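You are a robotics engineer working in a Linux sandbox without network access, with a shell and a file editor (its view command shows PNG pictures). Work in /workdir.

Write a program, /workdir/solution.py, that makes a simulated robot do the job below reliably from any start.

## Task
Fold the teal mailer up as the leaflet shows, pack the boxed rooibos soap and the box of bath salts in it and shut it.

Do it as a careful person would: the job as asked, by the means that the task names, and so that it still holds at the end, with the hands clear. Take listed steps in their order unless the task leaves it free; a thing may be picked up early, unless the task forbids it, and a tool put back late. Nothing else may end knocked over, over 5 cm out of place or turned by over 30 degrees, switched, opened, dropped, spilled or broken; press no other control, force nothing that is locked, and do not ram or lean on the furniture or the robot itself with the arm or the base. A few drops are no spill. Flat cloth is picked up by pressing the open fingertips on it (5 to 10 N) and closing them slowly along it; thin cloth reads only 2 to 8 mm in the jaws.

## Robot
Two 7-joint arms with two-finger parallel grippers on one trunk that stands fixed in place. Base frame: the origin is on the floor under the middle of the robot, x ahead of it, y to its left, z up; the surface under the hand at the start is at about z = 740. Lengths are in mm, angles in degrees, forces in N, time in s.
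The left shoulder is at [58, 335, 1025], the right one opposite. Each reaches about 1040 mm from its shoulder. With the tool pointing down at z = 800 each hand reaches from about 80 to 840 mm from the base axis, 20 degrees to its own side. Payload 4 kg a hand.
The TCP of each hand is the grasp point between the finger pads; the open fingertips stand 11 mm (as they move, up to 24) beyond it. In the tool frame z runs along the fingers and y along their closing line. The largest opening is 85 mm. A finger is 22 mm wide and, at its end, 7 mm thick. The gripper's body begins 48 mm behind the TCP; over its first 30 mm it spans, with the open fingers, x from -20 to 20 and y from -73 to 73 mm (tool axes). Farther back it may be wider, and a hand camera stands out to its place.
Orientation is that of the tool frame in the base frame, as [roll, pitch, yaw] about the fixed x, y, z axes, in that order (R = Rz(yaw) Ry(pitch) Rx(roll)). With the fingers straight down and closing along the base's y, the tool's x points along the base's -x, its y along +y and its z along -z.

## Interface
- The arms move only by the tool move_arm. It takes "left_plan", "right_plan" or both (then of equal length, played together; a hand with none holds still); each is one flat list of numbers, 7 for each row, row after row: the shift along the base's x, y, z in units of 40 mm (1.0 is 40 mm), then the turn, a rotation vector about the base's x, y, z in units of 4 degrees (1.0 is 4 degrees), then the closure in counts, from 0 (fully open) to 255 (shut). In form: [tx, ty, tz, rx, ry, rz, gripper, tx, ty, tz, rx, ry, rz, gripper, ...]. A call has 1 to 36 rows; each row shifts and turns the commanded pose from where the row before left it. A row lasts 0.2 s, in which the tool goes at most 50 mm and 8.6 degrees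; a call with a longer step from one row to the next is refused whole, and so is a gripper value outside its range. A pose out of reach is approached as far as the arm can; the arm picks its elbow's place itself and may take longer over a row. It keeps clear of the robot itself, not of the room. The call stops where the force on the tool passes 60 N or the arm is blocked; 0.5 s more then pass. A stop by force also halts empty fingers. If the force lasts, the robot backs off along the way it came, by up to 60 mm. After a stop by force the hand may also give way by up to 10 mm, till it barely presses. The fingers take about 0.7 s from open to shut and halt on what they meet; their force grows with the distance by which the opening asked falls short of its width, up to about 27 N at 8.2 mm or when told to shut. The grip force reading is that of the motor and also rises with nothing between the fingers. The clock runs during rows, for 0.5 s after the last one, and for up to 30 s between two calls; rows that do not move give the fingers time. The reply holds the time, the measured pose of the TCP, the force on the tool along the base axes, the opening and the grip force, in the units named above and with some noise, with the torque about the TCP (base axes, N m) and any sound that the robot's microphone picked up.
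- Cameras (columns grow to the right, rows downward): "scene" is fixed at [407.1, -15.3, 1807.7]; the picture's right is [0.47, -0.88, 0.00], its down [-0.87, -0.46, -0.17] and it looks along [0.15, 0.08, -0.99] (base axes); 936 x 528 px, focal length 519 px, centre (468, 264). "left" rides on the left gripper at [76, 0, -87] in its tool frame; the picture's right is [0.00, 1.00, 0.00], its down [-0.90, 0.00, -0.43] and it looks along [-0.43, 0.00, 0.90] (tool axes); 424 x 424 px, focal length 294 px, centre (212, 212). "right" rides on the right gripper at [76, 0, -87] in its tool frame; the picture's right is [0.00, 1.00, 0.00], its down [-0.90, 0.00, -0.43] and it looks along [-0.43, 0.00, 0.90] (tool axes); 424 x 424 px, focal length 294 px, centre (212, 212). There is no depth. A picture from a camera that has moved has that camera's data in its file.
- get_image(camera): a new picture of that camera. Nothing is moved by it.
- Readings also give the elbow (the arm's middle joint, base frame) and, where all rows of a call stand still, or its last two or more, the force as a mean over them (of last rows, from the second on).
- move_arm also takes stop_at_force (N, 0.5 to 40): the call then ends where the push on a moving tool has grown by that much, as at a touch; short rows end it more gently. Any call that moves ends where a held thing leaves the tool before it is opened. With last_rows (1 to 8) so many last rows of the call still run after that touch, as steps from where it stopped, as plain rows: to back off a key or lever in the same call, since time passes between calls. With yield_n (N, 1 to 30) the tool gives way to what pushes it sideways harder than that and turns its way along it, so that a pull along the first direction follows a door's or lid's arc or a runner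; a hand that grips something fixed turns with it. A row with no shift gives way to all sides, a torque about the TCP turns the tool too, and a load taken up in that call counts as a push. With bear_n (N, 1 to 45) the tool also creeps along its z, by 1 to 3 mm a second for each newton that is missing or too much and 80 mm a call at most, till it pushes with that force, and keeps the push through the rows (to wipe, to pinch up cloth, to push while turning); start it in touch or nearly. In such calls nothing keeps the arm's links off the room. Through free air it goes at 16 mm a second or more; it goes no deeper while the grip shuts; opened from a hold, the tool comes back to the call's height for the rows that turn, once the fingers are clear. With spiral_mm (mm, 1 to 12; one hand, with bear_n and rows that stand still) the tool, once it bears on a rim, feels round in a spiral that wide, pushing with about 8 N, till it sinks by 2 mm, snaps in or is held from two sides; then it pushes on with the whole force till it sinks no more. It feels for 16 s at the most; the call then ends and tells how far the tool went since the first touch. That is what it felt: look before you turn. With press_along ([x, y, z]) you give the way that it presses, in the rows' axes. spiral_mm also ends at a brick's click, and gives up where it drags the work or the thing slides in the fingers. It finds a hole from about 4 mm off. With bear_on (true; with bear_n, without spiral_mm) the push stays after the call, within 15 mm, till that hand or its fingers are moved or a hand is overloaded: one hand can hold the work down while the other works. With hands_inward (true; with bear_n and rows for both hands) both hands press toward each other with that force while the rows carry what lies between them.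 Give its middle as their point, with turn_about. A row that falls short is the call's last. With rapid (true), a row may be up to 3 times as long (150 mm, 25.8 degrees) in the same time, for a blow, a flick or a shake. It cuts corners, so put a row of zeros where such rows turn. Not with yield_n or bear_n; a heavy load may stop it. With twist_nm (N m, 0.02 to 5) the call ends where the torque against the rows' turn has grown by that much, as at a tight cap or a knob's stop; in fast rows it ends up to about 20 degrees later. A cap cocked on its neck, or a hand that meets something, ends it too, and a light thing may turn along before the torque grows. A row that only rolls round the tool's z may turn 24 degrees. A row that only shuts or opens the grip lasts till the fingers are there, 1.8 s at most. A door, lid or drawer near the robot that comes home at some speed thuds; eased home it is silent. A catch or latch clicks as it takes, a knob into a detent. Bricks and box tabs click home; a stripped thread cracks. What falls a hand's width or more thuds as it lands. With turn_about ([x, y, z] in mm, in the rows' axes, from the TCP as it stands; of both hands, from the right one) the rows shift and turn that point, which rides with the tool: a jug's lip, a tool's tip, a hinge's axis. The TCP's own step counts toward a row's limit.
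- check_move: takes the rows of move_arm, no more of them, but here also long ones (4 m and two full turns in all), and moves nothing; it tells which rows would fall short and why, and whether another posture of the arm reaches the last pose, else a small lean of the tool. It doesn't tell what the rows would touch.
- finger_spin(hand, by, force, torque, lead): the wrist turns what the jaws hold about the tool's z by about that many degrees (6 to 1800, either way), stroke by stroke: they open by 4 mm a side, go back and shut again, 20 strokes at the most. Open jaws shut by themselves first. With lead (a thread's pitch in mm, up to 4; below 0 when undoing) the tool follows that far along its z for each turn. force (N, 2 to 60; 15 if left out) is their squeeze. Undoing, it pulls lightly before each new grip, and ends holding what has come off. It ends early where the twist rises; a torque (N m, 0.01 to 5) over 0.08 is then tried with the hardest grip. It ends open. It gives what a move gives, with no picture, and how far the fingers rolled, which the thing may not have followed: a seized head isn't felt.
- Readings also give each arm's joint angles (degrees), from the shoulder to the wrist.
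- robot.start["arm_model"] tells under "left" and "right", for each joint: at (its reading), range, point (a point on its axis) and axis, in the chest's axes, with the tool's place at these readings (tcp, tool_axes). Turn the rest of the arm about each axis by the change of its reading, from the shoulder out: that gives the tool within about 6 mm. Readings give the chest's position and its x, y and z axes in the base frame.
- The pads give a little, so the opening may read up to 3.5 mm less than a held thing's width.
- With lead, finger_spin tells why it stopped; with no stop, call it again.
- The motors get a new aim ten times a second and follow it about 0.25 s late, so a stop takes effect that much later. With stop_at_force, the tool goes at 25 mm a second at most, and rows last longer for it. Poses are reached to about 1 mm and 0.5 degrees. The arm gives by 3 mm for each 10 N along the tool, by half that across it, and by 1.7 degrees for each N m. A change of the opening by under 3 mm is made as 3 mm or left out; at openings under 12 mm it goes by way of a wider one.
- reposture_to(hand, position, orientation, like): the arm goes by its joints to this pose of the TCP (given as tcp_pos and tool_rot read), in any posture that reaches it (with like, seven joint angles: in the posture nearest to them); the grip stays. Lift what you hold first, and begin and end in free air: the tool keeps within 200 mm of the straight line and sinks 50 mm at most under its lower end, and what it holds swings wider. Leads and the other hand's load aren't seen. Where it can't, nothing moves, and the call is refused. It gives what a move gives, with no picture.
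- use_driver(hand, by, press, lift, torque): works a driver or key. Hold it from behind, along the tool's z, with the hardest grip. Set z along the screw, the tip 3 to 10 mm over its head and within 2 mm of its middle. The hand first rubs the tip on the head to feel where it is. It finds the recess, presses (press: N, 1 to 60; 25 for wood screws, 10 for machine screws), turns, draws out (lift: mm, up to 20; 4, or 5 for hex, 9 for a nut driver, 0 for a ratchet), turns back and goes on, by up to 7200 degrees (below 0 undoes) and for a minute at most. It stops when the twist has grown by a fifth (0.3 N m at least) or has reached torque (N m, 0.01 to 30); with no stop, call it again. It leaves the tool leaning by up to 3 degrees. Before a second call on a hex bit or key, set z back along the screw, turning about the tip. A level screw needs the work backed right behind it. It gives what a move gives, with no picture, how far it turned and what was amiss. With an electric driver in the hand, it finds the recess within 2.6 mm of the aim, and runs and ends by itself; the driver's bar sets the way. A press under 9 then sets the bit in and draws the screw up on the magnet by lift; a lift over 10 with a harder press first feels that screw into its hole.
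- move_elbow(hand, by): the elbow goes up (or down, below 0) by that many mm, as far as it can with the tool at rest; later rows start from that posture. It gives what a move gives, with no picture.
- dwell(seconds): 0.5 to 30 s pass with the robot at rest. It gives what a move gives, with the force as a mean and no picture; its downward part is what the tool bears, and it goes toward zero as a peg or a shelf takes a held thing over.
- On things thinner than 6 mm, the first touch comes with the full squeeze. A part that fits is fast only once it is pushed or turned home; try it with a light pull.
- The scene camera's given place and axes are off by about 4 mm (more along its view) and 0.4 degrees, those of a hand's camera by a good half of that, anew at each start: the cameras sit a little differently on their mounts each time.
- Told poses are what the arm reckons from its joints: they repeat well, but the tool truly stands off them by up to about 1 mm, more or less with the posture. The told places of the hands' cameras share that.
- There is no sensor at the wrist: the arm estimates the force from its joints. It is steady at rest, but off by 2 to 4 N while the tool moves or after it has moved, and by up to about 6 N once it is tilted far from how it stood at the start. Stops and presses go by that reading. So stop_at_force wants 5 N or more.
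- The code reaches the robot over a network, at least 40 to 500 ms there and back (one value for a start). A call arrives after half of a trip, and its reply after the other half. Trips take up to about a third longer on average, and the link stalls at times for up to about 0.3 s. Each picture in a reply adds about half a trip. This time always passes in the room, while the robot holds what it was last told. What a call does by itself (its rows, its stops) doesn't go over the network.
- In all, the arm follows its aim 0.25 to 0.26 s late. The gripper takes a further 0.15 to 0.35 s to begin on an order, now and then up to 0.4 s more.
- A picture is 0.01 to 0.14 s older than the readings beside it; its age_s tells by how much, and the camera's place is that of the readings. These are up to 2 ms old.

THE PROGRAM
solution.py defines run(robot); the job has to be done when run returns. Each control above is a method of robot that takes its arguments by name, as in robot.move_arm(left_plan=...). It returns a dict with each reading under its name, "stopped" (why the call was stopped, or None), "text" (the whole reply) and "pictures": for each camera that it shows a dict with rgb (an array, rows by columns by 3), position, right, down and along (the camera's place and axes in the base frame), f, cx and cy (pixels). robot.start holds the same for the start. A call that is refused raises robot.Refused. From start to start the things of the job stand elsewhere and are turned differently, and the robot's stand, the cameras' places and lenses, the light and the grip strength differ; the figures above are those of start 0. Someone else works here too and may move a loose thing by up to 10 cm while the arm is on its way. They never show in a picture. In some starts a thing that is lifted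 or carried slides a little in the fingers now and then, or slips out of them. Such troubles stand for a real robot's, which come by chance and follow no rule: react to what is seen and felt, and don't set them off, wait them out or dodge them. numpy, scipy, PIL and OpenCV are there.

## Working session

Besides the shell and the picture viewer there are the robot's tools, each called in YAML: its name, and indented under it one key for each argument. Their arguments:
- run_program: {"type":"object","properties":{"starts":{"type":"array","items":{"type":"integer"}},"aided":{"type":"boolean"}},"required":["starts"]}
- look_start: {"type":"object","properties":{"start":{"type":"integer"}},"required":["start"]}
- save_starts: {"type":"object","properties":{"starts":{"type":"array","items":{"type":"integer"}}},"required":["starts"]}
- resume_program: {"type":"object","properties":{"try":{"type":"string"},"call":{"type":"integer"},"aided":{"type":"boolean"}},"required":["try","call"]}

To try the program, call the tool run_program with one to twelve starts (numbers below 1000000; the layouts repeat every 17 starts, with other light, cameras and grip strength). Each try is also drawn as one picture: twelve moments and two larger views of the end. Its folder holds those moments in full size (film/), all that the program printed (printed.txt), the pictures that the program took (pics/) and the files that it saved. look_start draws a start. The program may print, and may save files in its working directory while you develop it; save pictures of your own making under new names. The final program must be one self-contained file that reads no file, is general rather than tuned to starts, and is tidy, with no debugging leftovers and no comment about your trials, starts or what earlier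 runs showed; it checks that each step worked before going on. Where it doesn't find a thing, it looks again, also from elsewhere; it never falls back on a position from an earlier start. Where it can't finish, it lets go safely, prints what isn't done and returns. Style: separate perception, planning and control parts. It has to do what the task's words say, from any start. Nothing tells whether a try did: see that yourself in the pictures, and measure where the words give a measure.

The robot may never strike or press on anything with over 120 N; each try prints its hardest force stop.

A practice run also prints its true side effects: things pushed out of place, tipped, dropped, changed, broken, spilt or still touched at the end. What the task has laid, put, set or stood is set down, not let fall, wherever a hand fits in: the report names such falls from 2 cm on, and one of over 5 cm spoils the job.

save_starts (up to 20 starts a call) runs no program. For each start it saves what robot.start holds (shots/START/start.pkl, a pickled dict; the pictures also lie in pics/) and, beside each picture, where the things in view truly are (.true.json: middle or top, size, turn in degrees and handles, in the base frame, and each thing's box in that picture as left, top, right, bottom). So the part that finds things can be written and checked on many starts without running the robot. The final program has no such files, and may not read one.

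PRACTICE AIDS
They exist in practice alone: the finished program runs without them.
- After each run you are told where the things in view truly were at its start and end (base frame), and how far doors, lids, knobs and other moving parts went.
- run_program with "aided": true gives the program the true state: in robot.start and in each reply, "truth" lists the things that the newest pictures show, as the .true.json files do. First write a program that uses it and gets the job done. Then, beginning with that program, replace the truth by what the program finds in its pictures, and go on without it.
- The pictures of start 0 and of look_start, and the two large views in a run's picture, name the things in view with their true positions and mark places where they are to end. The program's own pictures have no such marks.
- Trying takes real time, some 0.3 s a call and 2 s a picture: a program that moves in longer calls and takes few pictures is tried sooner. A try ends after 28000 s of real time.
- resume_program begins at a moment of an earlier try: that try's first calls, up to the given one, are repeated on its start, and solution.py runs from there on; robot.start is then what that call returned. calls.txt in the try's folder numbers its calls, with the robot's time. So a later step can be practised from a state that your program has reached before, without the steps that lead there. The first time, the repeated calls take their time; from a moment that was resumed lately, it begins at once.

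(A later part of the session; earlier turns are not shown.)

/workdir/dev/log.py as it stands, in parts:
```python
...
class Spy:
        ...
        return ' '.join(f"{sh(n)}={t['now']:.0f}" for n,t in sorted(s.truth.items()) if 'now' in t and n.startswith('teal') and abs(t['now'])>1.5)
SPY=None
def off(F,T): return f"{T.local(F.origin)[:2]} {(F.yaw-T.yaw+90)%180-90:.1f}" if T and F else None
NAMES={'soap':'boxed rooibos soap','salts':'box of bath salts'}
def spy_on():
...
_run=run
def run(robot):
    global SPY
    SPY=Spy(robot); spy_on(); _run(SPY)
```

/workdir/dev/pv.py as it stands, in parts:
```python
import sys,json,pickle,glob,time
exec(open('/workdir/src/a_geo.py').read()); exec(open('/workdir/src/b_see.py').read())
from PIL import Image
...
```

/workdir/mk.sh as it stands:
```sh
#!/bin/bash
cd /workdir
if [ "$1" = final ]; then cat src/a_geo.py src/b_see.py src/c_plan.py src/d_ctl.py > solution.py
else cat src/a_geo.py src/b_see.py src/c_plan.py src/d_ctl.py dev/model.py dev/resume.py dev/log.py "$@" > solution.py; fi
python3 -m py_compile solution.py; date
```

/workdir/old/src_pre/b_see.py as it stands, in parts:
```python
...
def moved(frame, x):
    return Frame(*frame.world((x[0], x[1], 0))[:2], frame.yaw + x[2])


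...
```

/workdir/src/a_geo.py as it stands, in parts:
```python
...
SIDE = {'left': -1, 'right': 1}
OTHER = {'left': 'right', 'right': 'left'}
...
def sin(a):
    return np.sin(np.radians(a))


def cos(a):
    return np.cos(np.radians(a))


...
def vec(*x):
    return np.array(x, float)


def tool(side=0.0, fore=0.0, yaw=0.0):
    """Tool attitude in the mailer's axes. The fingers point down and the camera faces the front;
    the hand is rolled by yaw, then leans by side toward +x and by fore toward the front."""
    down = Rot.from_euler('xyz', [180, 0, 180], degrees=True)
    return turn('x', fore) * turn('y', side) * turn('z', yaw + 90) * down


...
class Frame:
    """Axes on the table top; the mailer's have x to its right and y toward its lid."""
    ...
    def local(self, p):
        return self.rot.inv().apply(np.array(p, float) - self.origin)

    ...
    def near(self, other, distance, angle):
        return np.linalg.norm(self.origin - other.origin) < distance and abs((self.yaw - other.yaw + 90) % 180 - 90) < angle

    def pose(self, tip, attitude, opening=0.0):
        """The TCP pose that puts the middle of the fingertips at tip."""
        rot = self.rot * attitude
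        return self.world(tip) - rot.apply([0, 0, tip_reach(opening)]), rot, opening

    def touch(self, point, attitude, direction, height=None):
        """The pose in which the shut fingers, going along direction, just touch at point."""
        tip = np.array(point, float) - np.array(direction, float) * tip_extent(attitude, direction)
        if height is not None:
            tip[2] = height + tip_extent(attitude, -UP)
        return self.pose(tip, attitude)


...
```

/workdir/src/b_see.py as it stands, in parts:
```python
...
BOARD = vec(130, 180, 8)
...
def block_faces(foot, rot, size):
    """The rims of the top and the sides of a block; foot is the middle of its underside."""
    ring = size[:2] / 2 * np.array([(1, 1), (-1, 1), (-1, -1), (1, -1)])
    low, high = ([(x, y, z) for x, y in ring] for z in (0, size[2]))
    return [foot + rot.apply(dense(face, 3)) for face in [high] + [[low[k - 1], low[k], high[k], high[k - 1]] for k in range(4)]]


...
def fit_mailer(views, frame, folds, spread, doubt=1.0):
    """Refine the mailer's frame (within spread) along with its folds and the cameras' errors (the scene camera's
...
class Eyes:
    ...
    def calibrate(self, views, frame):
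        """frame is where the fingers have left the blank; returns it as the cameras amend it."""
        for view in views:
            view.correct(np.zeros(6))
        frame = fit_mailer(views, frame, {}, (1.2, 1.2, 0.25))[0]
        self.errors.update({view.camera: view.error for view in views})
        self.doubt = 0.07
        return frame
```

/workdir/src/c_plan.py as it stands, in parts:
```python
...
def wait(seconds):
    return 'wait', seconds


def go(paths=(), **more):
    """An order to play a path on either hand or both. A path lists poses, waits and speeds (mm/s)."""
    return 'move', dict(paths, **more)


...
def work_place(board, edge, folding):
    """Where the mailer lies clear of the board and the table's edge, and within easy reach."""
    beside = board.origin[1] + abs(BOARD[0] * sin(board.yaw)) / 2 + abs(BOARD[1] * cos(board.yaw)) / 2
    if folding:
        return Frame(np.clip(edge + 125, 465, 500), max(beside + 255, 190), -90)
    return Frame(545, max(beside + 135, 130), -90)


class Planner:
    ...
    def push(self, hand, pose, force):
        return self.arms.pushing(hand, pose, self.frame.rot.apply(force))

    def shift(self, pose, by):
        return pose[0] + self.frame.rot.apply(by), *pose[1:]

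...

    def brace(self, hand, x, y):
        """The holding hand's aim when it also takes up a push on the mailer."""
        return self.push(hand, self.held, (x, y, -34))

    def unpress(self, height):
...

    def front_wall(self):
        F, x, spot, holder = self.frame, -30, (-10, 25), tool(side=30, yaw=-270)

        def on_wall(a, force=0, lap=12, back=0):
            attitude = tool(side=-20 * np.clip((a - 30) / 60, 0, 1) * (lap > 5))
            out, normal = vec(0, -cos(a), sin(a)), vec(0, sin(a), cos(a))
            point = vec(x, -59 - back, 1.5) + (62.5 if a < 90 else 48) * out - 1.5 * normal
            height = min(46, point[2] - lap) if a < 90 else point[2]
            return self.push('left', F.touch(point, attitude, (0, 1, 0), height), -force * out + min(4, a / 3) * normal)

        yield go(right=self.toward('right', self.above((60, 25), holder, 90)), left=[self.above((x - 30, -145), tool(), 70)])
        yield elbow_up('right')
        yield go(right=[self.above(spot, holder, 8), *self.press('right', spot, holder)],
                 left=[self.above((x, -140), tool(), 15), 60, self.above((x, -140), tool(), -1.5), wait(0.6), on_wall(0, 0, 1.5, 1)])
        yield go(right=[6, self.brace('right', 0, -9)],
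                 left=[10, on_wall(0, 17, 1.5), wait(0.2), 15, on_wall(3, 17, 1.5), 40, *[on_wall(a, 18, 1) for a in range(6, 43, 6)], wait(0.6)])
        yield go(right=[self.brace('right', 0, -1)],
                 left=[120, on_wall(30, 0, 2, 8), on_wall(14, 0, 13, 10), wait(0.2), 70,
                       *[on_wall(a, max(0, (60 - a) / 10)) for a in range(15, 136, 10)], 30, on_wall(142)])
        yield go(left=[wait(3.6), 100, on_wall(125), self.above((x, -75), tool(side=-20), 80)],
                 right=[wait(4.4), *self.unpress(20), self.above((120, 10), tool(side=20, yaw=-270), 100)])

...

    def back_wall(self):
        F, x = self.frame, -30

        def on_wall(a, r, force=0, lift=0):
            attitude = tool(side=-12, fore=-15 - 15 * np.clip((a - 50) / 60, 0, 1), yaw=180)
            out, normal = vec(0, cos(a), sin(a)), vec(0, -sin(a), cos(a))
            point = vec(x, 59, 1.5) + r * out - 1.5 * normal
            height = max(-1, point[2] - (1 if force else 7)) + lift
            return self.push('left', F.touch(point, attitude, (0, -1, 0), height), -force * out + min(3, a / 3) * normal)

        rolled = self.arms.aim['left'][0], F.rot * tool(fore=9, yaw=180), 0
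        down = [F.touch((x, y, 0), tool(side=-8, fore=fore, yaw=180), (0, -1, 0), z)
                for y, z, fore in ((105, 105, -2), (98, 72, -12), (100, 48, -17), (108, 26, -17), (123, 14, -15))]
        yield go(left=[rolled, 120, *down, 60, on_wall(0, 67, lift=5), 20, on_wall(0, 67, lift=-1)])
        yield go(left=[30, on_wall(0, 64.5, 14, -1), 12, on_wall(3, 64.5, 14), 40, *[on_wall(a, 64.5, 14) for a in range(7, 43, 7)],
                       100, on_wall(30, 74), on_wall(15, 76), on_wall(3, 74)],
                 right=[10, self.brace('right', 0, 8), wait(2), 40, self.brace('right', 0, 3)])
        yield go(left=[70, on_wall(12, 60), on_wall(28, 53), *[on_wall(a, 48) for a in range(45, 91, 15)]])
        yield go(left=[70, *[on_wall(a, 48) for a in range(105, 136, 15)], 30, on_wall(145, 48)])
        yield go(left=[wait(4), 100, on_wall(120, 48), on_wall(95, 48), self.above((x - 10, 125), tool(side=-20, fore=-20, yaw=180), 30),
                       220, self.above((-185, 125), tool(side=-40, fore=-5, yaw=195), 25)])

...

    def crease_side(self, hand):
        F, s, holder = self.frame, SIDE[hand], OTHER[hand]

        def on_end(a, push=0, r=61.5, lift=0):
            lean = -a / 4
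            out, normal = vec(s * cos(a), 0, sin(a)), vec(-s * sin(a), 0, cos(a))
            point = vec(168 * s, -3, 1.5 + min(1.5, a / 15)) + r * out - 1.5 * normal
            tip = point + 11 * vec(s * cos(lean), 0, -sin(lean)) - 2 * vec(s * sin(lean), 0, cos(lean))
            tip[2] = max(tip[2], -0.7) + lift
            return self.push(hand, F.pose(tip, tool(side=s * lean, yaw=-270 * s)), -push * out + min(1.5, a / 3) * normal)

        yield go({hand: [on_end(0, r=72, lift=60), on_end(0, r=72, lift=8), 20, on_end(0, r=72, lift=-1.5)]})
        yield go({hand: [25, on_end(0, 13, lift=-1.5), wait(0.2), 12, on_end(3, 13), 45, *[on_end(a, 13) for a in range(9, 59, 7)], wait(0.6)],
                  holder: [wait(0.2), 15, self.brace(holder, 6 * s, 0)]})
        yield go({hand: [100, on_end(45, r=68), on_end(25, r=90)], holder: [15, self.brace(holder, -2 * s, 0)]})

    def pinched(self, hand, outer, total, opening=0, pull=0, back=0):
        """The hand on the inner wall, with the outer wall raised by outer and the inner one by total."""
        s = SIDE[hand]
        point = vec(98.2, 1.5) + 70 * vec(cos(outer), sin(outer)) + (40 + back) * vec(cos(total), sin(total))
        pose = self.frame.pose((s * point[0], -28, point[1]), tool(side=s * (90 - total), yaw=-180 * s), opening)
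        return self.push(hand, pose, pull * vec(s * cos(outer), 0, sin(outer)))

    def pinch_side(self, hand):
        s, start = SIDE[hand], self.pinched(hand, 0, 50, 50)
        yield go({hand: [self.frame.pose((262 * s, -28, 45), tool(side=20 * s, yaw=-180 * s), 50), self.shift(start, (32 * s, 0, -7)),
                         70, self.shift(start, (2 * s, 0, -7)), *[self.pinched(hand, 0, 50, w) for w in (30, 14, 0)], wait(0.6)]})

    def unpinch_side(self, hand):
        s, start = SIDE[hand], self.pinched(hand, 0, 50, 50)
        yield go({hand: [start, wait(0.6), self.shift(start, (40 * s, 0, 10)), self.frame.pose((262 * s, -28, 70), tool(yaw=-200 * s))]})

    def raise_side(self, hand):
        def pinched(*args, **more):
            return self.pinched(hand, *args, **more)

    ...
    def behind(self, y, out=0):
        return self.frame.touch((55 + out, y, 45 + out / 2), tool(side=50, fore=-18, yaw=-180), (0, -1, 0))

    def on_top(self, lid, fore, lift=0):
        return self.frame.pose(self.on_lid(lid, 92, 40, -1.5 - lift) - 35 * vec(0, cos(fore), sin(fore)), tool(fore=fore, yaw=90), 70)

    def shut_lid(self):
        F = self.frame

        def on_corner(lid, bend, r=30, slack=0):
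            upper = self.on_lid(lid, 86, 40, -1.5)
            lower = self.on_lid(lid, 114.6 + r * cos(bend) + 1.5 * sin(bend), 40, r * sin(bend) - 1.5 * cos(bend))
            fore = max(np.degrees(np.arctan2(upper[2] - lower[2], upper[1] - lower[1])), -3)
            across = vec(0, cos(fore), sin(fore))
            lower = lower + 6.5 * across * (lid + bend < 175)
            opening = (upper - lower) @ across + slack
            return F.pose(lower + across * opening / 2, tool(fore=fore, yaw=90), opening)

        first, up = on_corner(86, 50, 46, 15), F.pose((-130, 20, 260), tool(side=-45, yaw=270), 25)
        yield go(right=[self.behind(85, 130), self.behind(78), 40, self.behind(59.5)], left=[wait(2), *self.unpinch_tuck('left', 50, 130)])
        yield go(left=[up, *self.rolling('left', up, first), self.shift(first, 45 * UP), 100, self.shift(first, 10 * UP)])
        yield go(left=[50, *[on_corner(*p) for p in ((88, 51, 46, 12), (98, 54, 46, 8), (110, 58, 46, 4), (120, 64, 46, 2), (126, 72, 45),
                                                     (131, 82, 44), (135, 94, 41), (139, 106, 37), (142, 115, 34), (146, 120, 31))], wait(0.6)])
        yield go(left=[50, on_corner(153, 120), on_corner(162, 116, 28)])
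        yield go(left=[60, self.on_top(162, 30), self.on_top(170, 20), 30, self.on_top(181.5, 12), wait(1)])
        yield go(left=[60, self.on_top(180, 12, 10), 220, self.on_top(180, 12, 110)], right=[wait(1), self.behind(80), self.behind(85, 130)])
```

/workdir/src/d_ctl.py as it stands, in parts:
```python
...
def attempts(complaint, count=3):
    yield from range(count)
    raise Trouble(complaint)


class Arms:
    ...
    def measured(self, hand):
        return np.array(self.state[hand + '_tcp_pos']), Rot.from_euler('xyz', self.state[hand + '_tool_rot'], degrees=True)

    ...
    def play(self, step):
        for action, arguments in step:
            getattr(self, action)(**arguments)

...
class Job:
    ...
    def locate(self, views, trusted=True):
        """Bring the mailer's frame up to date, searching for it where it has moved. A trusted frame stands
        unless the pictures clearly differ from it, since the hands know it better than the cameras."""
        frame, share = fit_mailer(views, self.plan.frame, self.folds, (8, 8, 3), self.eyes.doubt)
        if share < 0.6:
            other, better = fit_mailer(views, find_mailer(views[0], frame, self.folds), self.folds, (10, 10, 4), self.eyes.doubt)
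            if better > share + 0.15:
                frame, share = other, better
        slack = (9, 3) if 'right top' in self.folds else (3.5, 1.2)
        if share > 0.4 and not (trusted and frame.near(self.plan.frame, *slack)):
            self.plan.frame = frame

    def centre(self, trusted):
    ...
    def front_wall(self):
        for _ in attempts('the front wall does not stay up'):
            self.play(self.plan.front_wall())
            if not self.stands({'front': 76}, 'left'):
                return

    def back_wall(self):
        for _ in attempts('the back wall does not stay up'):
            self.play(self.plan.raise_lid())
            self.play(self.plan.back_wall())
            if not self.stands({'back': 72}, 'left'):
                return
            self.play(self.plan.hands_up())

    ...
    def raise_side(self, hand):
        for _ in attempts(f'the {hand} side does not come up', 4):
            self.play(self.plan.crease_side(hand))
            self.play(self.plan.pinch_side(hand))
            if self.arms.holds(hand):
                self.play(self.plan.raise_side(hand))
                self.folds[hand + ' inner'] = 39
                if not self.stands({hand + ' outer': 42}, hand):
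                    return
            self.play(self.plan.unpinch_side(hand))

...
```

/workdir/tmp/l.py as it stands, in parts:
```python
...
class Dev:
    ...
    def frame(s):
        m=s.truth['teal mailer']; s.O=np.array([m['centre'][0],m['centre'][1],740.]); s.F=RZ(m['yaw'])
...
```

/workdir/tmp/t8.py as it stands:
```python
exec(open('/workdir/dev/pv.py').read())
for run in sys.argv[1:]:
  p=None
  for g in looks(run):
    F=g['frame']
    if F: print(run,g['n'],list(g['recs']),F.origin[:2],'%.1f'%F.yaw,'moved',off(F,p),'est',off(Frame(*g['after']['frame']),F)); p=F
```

```bash
cd /workdir && python3 - <<'EOF'
def sub(f,a,b):
    s=open(f).read(); assert s.count(a)==1,(f,a,s.count(a)); open(f,'w').write(s.replace(a,b))
B='src/b_see.py'; P='src/c_plan.py'; C='src/d_ctl.py'
sub(B,"fit_mailer(views, frame, {}, (1.2, 1.2, 0.25))[0]","fit_mailer(views, frame, {}, (1.5, 1.5, 0.6))[0]")
sub(P,'''    beside = board.origin[1] + abs(BOARD[0] * sin(board.yaw)) / 2 + abs(BOARD[1] * cos(board.yaw)) / 2
    if folding:
        return Frame(np.clip(edge + 125, 465, 500), max(beside + 255, 190), -90)
    return Frame(545, max(beside + 135, 130), -90)
''','''    rim = block_faces(board.origin, board.rot, BOARD)[0]
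    if folding:
        x = np.clip(edge + 125, 465, 500)
        return Frame(x, max(190, max(rim[:, 1] + np.where(abs(rim[:, 0] - x + 18) < 42, 274, 250))), -90)
    return Frame(545, max(130, max(rim[:, 1]) + 135), -90)
''')
sub(P,'''    def brace(self, hand, x, y):
        """The holding hand's aim when it also takes up a push on the mailer."""
        return self.push(hand, self.held, (x, y, -34))
''','''    def brace(self, hand, x, y, down=34):
        """The holding hand's aim when it also takes up a push on the mailer."""
        return self.push(hand, self.held, (x, y, -down))

    def felt(self, hand, pose, direction):
        """Correct the mailer's frame by how far from pose it has halted a hand that pushes along direction."""
        beyond = self.frame.rot.apply(direction) @ (self.arms.measured(hand)[0] - pose[0])
        if abs(beyond) < 6:
            self.frame = self.frame.moved(*beyond * vec(*direction)[:2], 0)
''')
sub(P,'''    def front_wall(self):
        F, x, spot, holder = self.frame, -30, (-10, 25), tool(side=30, yaw=-270)
''','''    def front_wall(self, push):
        x, spot, holder = -30, (-10, 25), tool(side=30, yaw=-270)
''')
sub(P,"return self.push('left', F.touch(point, attitude, (0, 1, 0), height), -force * out + min(4, a / 3) * normal)","return self.push('left', self.frame.touch(point, attitude, (0, 1, 0), height), -force * out + min(4, a / 3) * normal)")
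sub(P,'''        yield go(right=[6, self.brace('right', 0, -9)],
                 left=[10, on_wall(0, 17, 1.5), wait(0.2), 15, on_wall(3, 17, 1.5), 40, *[on_wall(a, 18, 1) for a in range(6, 43, 6)], wait(0.6)])
        yield go(right=[self.brace('right', 0, -1)],
                 left=[120, on_wall(30, 0, 2, 8),''','''        yield go(right=[12, self.brace('right', 0, -push / 2, 46)], left=[wait(0.2), 12, on_wall(0, push, 1.5), wait(0.4)])
        self.felt('left', on_wall(0), (0, 1, 0))
        yield go(left=[15, on_wall(0, push, 1.5), on_wall(3, push, 1.5), 30, *[on_wall(a, push - max(0, a - 24) / 3, 1) for a in range(6, 43, 6)], wait(0.6)])
        yield go(right=[self.brace('right', 0, -1)],
                 left=[120, on_wall(36, 0, 2, 4), on_wall(30, 0, 2, 8),''')
sub(P,"    def back_wall(self):\n        F, x = self.frame, -30","    def back_wall(self, push):\n        F, x = self.frame, -30")
sub(P,'''[30, on_wall(0, 64.5, 14, -1), 12, on_wall(3, 64.5, 14), 40, *[on_wall(a, 64.5, 14) for a in range(7, 43, 7)],''','''[30, on_wall(0, 64.5, push, -1), 12, on_wall(3, 64.5, push), 40, *[on_wall(a, 64.5, push) for a in range(7, 43, 7)],''')
sub(P,"right=[10, self.brace('right', 0, 8), wait(2)","right=[10, self.brace('right', 0, push / 2), wait(2)")
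sub(P,'''    def crease_side(self, hand):
        F, s, holder = self.frame, SIDE[hand], OTHER[hand]

        def on_end(a, push=0, r=61.5, lift=0):''','''    def crease_side(self, hand, push):
        s, holder = SIDE[hand], OTHER[hand]

        def on_end(a, force=0, r=61.5, lift=0):''')
sub(P,'''            return self.push(hand, F.pose(tip, tool(side=s * lean, yaw=-270 * s)), -push * out + min(1.5, a / 3) * normal)

        yield go({hand: [on_end(0, r=72, lift=60), on_end(0, r=72, lift=8), 20, on_end(0, r=72, lift=-1.5)]})
        yield go({hand: [25, on_end(0, 13, lift=-1.5), wait(0.2), 12, on_end(3, 13), 45, *[on_end(a, 13) for a in range(9, 59, 7)], wait(0.6)],
                  holder: [wait(0.2), 15, self.brace(holder, 6 * s, 0)]})
''','''            return self.push(hand, self.frame.pose(tip, tool(side=s * lean, yaw=-270 * s)), -force * out + min(1.5, a / 3) * normal)

        yield go({hand: [on_end(0, r=70, lift=60), on_end(0, r=70, lift=8), 20, on_end(0, r=70, lift=-1.5)]})
        yield go({hand: [25, on_end(0, push, lift=-1.5), wait(0.4)], holder: [wait(0.2), 15, self.brace(holder, s * push / 2, 0)]})
        self.felt(hand, on_end(0), (-s, 0, 0))
        yield go({hand: [12, on_end(0, push, lift=-1.5), on_end(3, push), 45, *[on_end(a, push) for a in range(9, 59, 7)], wait(0.6)]})
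''')
sub(P,'''        s, start = SIDE[hand], self.pinched(hand, 0, 50, 50)
        yield go({hand: [self.frame.pose((262 * s, -28, 45), tool(side=20 * s, yaw=-180 * s), 50), self.shift(start, (32 * s, 0, -7)),
                         70, self.shift(start, (2 * s, 0, -7)), *[self.pinched(hand, 0, 50, w) for w in (30, 14, 0)], wait(0.6)]})

    def unpinch_side(self, hand):
        s, start = SIDE[hand], self.pinched(hand, 0, 50, 50)
        yield go({hand: [start, wait(0.6), self.shift(start, (40 * s, 0, 10)), self.frame.pose((262 * s, -28, 70), tool(yaw=-200 * s))]})
''','''        yield go({hand: [self.beside_end(hand, 255, 60, 10, 20), self.beside_end(hand, 226, 62), 100, self.beside_end(hand, 214, 23),
                         70, self.beside_end(hand, 196, 24), *[self.pinched(hand, 0, 50, w) for w in (30, 14, 0)], wait(0.6)]})

    def unpinch_side(self, hand):
        yield go({hand: [self.beside_end(hand, 196, 32), wait(0.6), self.beside_end(hand, 226, 45), self.beside_end(hand, 250, 80, 0, 0)]})
''')
sub(P,'''    def pinch_side(self, hand):''','''    def beside_end(self, hand, x, z, lean=30, opening=50):
        s = SIDE[hand]
        return self.frame.pose((s * x, -28, z), tool(side=s * lean, yaw=-180 * s), opening)

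    def pinch_side(self, hand):''')
sub(C,'''        for _ in attempts('the front wall does not stay up'):
            self.play(self.plan.front_wall())''','''        for k in attempts('the front wall does not stay up'):
            self.play(self.plan.front_wall(25 + 4 * k))''')
sub(C,'''        for _ in attempts('the back wall does not stay up'):''','''        for k in attempts('the back wall does not stay up'):''')
sub(C,"self.plan.back_wall())","self.plan.back_wall(16 + 4 * k))")
sub(C,'''        for _ in attempts(f'the {hand} side does not come up', 4):
            self.play(self.plan.crease_side(hand))''','''        for k in attempts(f'the {hand} side does not come up', 4):
            self.play(self.plan.crease_side(hand, 17 + 3 * k))''')
EOF
awk '/^step clear_hands/{p=1} p' runs/055_start1/printed.txt | grep -v "^   #" | cut -c1-220;  awk '/^step pinch_front/{p=1} p' runs/055_start1/printed.txt | head -12 | cut -c1-150; python3 tmp/t8.py 055_start1 | tail -12
```

```text
step clear_hands #87
   reposture
step look_down #89
  see #91 bw=90 lbe=90 lfe=90 liw=86 low=90 lwt=93 lid=-6 row=90 rwt=90 [('soap', array([353.4,  66.2,  17. ]), 201, 0), ('salts', array([386.6, -20.1,  17. ]), 201, 0)]
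   search 0.79 0.0s
   find_carton soap [ 624. -226.] err [-4.1  0.6] -2.0 0.1s
step over_carton #91
  see #93 bw=90 lbe=90 lfe=90 liw=86 low=90 lwt=93 lid=-6 row=90 rwt=90 [('soap', array([353.4,  66.2,  17. ]), 201, 0), ('salts', array([386.6, -20.1,  17. ]), 201, 0)]
   search 0.88 0.0s
   find_carton soap [ 620. -222.] err [1.1 2.8] -2.0 0.1s
   fit_carton soap foot 8.0 err [-0.5  1.1] -0.7 share 1.00 0.0s
   fit_carton soap foot 0 err [-1.2  3.5] -1.0 share 0.53 0.0s
step feel_down #93
  TXT 95 ["stopped in row 12 (right hand): the force on the tool changed by as much as was asked; the commanded pose now lies on the row's line, as far along as the tool got"]
step grasp #95
step bring #96
  see #100 bw=90 fw=89 lid=-6 rbe=90 rfe=90 riw=89 row=90 rwt=90 [('soap', array([203.5, -25.3,  48. ]), -90, 0), ('salts', array([386.6, -20.1,  17. ]), 201, 0)]
   fit_mailer ['s', 'l', 'r'] was [0.3 1.4] -0.2 now [0.5 0.1] -0.1 share 0.98 moved [ 0.2 -1.4] 0.1 0.8s
step over_mailer #100
  see #102 bw=90 fw=89 lfe=90 liw=86 low=90 lwt=93 lid=-6 riw=89 row=90 rwt=90 [('soap', array([-30.2,   2.9,  86. ]), -90, 4), ('salts', array([386.6, -20.1,  17. ]), 201, 0)]
   fit_held [-0.2 -0.8 -1.1] share 1.00 true (array([-0.8, -0.2, -1.5]), 4) 0.0s
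step lower #102
  TXT 103 ["stopped in row 27 (right hand): the force on the tool changed by as much as was asked; the commanded pose now lies on the row's line, as far along as the tool got"]
step back_out #103
step leave_mailer #104
step look_down #105
  see #107 liw=86 low=90 lwt=93 lid=-6 rbe=90 riw=89 row=90 rwt=90 [('soap', array([-29.2,   3.9,  12. ]), -90, 0), ('salts', array([386.6, -20.1,  17. ]), 201, 0)]
   search 0.89 0.0s
   find_carton salts [ 536. -258.] err [-1.5  1.7] -2.0 0.0s
step over_carton #107
  see #109 liw=86 low=90 lwt=93 rbe=90 rfe=90 riw=89 row=90 rwt=90 [('soap', array([-29.2,   3.9,  12. ]), -90, 0), ('salts', array([386.6, -20.1,  17. ]), 201, 0)]
   search 0.92 0.0s
   find_carton salts [ 536. -258.] err [-1.5  1.7] -2.0 0.0s
   fit_carton salts foot 8.0 err [-0.6  0.7] -0.2 share 1.00 0.0s
   fit_carton salts foot 0 err [-2.4  0.6] -0.0 share 0.97 0.0s
step feel_down #109
  TXT 111 ["stopped in row 12 (right hand): the force on the tool changed by as much as was asked; the commanded pose now lies on the row's line, as far along as the tool got"]
step grasp #111
step bring #112
  see #116 bw=90 fw=89 lid=-6 rbe=90 rfe=90 riw=89 row=90 rwt=90 [('soap', array([-29.2,   3.9,  12. ]), -90, 0), ('salts', array([203.5, -24.3,  48. ]), -91, 0)]
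   fit_mailer ['s', 'l', 'r'] was [0.6 2.3] 0.0 now [0.4 1. ] 0.0 share 0.98 moved [-0.1 -1.4] 0.0 0.8s
step over_mailer #116
  see #118 bw=90 fw=89 liw=86 lwt=93 lid=-6 rbe=90 rfe=90 riw=89 row=90 rwt=90 [('soap', array([-29.2,   3.9,  12. ]), -90, 0), ('salts', array([31.8,  3.3, 85. ]), -90, 4)]
   fit_held [ 0.4  0.4 -0.1] share 1.00 true (array([-0. ,  0.4, -1.5]), 4) 0.0s
step lower #118
  TXT 119 ["stopped in row 26 (right hand): the force on the tool changed by as much as was asked; the commanded pose now lies on the row's line, as far along as the tool got"]
step back_out #119
step leave_mailer #120
   reposture
   reposture
  see #126 bw=90 fw=89 lid=-6 rbe=90 rfe=90 riw=89 row=90 rwt=90 [('soap', array([-32.2,   4. ,  12. ]), -90, 0), ('salts', array([30.8,  4.3, 12. ]), -90, 0)]
   fit_mailer ['s', 'l', 'r'] was [2.8 2.3] 0.0 now [0.3 1.1] 0.1 share 0.98 moved [-2.6 -1.3] 0.0 0.8s
step pinch_front #126
  TXT 128 ['right hand out of reach, approached as far as the arm can: row 1']
step leave_front #129
step turn_to_tuck #130
step pinch_tuck #131
step bend_tuck #132
step wing #134
  see #139 bw=90 fw=90 liw=86 llw=92 low=90 lwt=93 lid=-5 riw=90 row=90 rwt=90 tf=52 [('soap', array([-33.2,   4.4,  12. ]), -91, 0), ('salts', array([30.8,  4.7, 12. ]), -91, 0)]
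   fold_seen left wing None 0.0s
   fit_mailer ['s', 'l'] was [3.2 0.9] 0.1 now [0.2 0. ] -0.0 share 0.96 moved [-3.1 -0.9] -0.2 0.5s
step pinch_tuck #139
step pass_tuck #140
step wing #141
  see #146 bw=90 fw=90 liw=86 llw=92 low=90 lwt=93 lid=-6 riw=90 rlw=88 row=90 rwt=90 tf=53 [('soap', array([-36.2,   4.4,  12. ]), -91, 0), ('salts', array([27.8,  4.8, 12. ]), -91, 0)]
   fold_seen right wing None 0.0s
   fit_mailer ['s', 'r'] was [6.6 1.1] 0.2 now [-1.1  0.1] -0.4 share 0.98 moved [-7.8 -1. ] -0.7 0.5s
step shut_lid #146
  see #155 bw=91 fw=89 liw=86 low=90 lwt=93 lid=89 rfe=90 rlw=89 row=90 rwt=90 tf=91 []
   fit_mailer ['s', 'l', 'r'] was [5.9 3.1] 0.2 now [-0.8  1. ] -0.2 share 0.94 moved [-6.7 -2.1] -0.4 0.9s
   fold_seen lid None 0.0s
The mailer is folded, packed and shut.
step pinch_front #66
   #67 t=197.7 r [ 99.5 -45.1 101.3] e [-0.4 -0.1  1.2] F [-0.1  0.1  0.6] w 44.5 [   0   75  -91   80   74   84 -101]
   #68 t=201.4 r [ 99.6 -45.  100.9] e [-0.4  0.1  0.8] F [0.2 1.6 0.9] w 44.5 [ 27  42 -12  81   0  51 -54]
  TXT 68 ['right hand out of reach, approached as far as the arm can: row 1']
   #69 t=207.0 r [ 13.7 -58.8  32.1] e [-0.2  0.3  0.2] F [0.2 0.8 0. ] w 2.7 [  39   49    1   82  -24   40 -110]
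step leave_front #69
   #70 t=209.6 r [ 13.9 -58.7  94.8] e [-0.1  0.4 -0.2] F [0.8 1.5 0.5] w 23.9 [  40   44    3   80  -23   47 -113]
step hold_right #70
   #71 t=210.7 r [ 29.9 -11.8  93.5] e [-0.   0.3  0.1] F [0.4 0.5 1. ] w 0.0 [  36   48    3   72  -23   52 -110]
   #72 t=211.7 r [ 29.9 -11.7  93.6] e [-0.   0.3  0.2] F [0.3 0.1 0.7] w 0.0 [  36   48    4   72  -23   52 -110]
  TXT 72 ['right hand out of reach, approached as far as the arm can: row 1']
   #73 t=213.5 r [ 29.2 -11.    6.2] e [-5.6  7.  25.7] F [ 1.1  0.2 32.4] w 0.0 [  34   54    1   77  -26   40 -105]
055_start1 91 ['right'] [552.  131.1] -89.4 moved [ 0.5 -0. ] 0.1 est [0.3 1.3] -0.1
055_start1 93 ['right'] [552.  131.1] -89.4 moved [0. 0.] 0.0 est [0.3 1.3] -0.1
055_start1 100 ['scene', 'left', 'right'] [552. 131.] -89.3 moved [ 0.1 -0. ] 0.1 est [0.3 1.4] -0.1
055_start1 102 ['right'] [552. 131.] -89.3 moved [0. 0.] 0.0 est [0.3 1.4] -0.1
055_start1 107 ['right'] [551.  131.3] -89.4 moved [-0.3 -1. ] -0.1 est [0.6 2.3] -0.0
055_start1 109 ['right'] [551.  131.3] -89.4 moved [0. 0.] 0.0 est [0.6 2.3] -0.0
055_start1 116 ['scene', 'left', 'right'] [551.  131.3] -89.5 moved [0. 0.] -0.0 est [0.6 2.3] 0.0
055_start1 118 ['right'] [551.  131.3] -89.5 moved [0. 0.] 0.0 est [0.6 2.3] 0.0
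055_start1 126 ['scene', 'left', 'right'] [551.  133.5] -89.5 moved [-2.2  0. ] -0.0 est [2.8 2.3] 0.0
055_start1 139 ['scene', 'left'] [553. 134.] -89.6 moved [-0.4  2. ] -0.1 est [3.2 0.9] 0.1
055_start1 146 ['scene', 'right'] [552.8 137.4] -89.7 moved [-3.4 -0.2] -0.1 est [6.6 1.1] 0.2
055_start1 155 ['scene', 'left', 'right'] [550.8 136.6] -89.7 moved [ 0.8 -2. ] 0.0 est [5.9 3.1] 0.2
```

View /workdir/runs/055_start1/film.png

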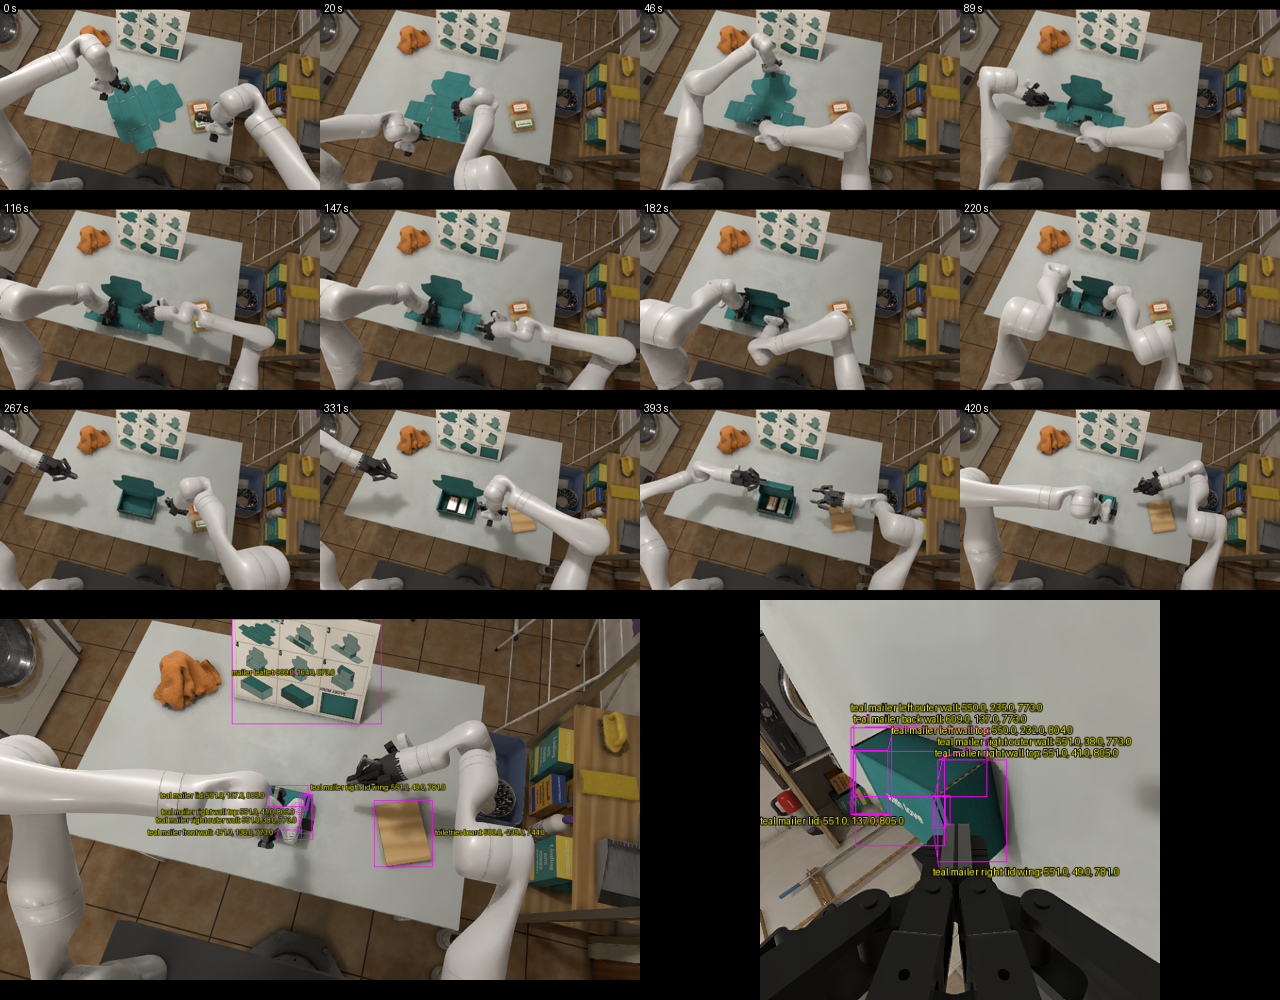

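```bash
cd /workdir && python3 - <<'EOF'
def sub(f,a,b):
    s=open(f).read(); assert s.count(a)==1,(f,a,s.count(a)); open(f,'w').write(s.replace(a,b))
B='src/b_see.py'; P='src/c_plan.py'; C='src/d_ctl.py'
sub(C,'''        """Bring the mailer's frame up to date, searching for it where it has moved. A trusted frame stands
        unless the pictures clearly differ from it, since the hands know it better than the cameras."""''','''        """Bring the mailer's frame up to date, searching for it where it has moved. A trusted frame is known by touch
        and stands unless the pictures clearly differ; they tell little about the y of upright walls."""''')
sub(C,'''        slack = (9, 3) if 'right top' in self.folds else (3.5, 1.2)
        if share > 0.4 and not (trusted and frame.near(self.plan.frame, *slack)):
            self.plan.frame = frame
''','''        known = self.plan.frame
        x, y, _ = known.local(frame.origin)
        if trusted and abs(y) < (9 if 'right top' in self.folds else 3.5) and abs(frame.yaw - known.yaw) < 1.5:
            frame = known.moved(x * (abs(x) > 2), 0, 0)
        if share > 0.4:
            self.plan.frame = frame
''')
sub(P,'''        yield go(left=[60, self.on_top(180, 12, 10), 220, self.on_top(180, 12, 110)], right=[wait(1), self.behind(80), self.behind(85, 130)])''',
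'''        yield go(left=[60, self.on_top(180, 12, 10), 220, self.on_top(180, 12, 110), F.pose((-230, -40, 150), tool(side=-10, yaw=90), 70)],
                 right=[wait(1), self.behind(80), self.behind(85, 130)])''')
sub('dev/log.py',"    SPY=Spy(robot); spy_on(); _run(SPY)","""    SPY=Spy(robot); spy_on(); out=sys.stdout; sys.stdout=open('dev.txt','w',buffering=1)
    try: _run(SPY)
    finally: sys.stdout=out; print(''.join(open('dev.txt').readlines()[-TAIL:])[:160*TAIL])""")
sub('dev/log.py',"SPY=None\n","SPY=None; TAIL=1\n")
EOF
python3 dev/fake.py 2 5 0 2>&1 | tail -30; python3 dev/res.py; ./mk.sh
```

```text
  !! raise_side right short 0 margin J6=8 [ 52  75 -37  10  44 109 -56]
  !! roll_side left short 0 margin J4=12 [ -7  49 -34 132 -42 -49  35]
  !! clear_hands left short 0 margin J4=8 [-61  29 -41  99 -15  53  37]
The mailer is folded, packed and shut.
2 time 361
  !! roll_side left short 0 margin J4=12 [ -6  49 -35 131 -43 -49  35]
  !! clear_hands left short 0 margin J4=8 [-59  28 -40  99 -17  52  38]
The mailer is folded, packed and shut.
5 time 367
  !! roll_side left short 0 margin J4=12 [ -6  49 -35 131 -43 -49  35]
  !! clear_hands left short 0 margin J4=8 [-59  28 -40 100 -17  52  38]
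The mailer is folded, packed and shut.
0 time 357
None
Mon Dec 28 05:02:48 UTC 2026
```

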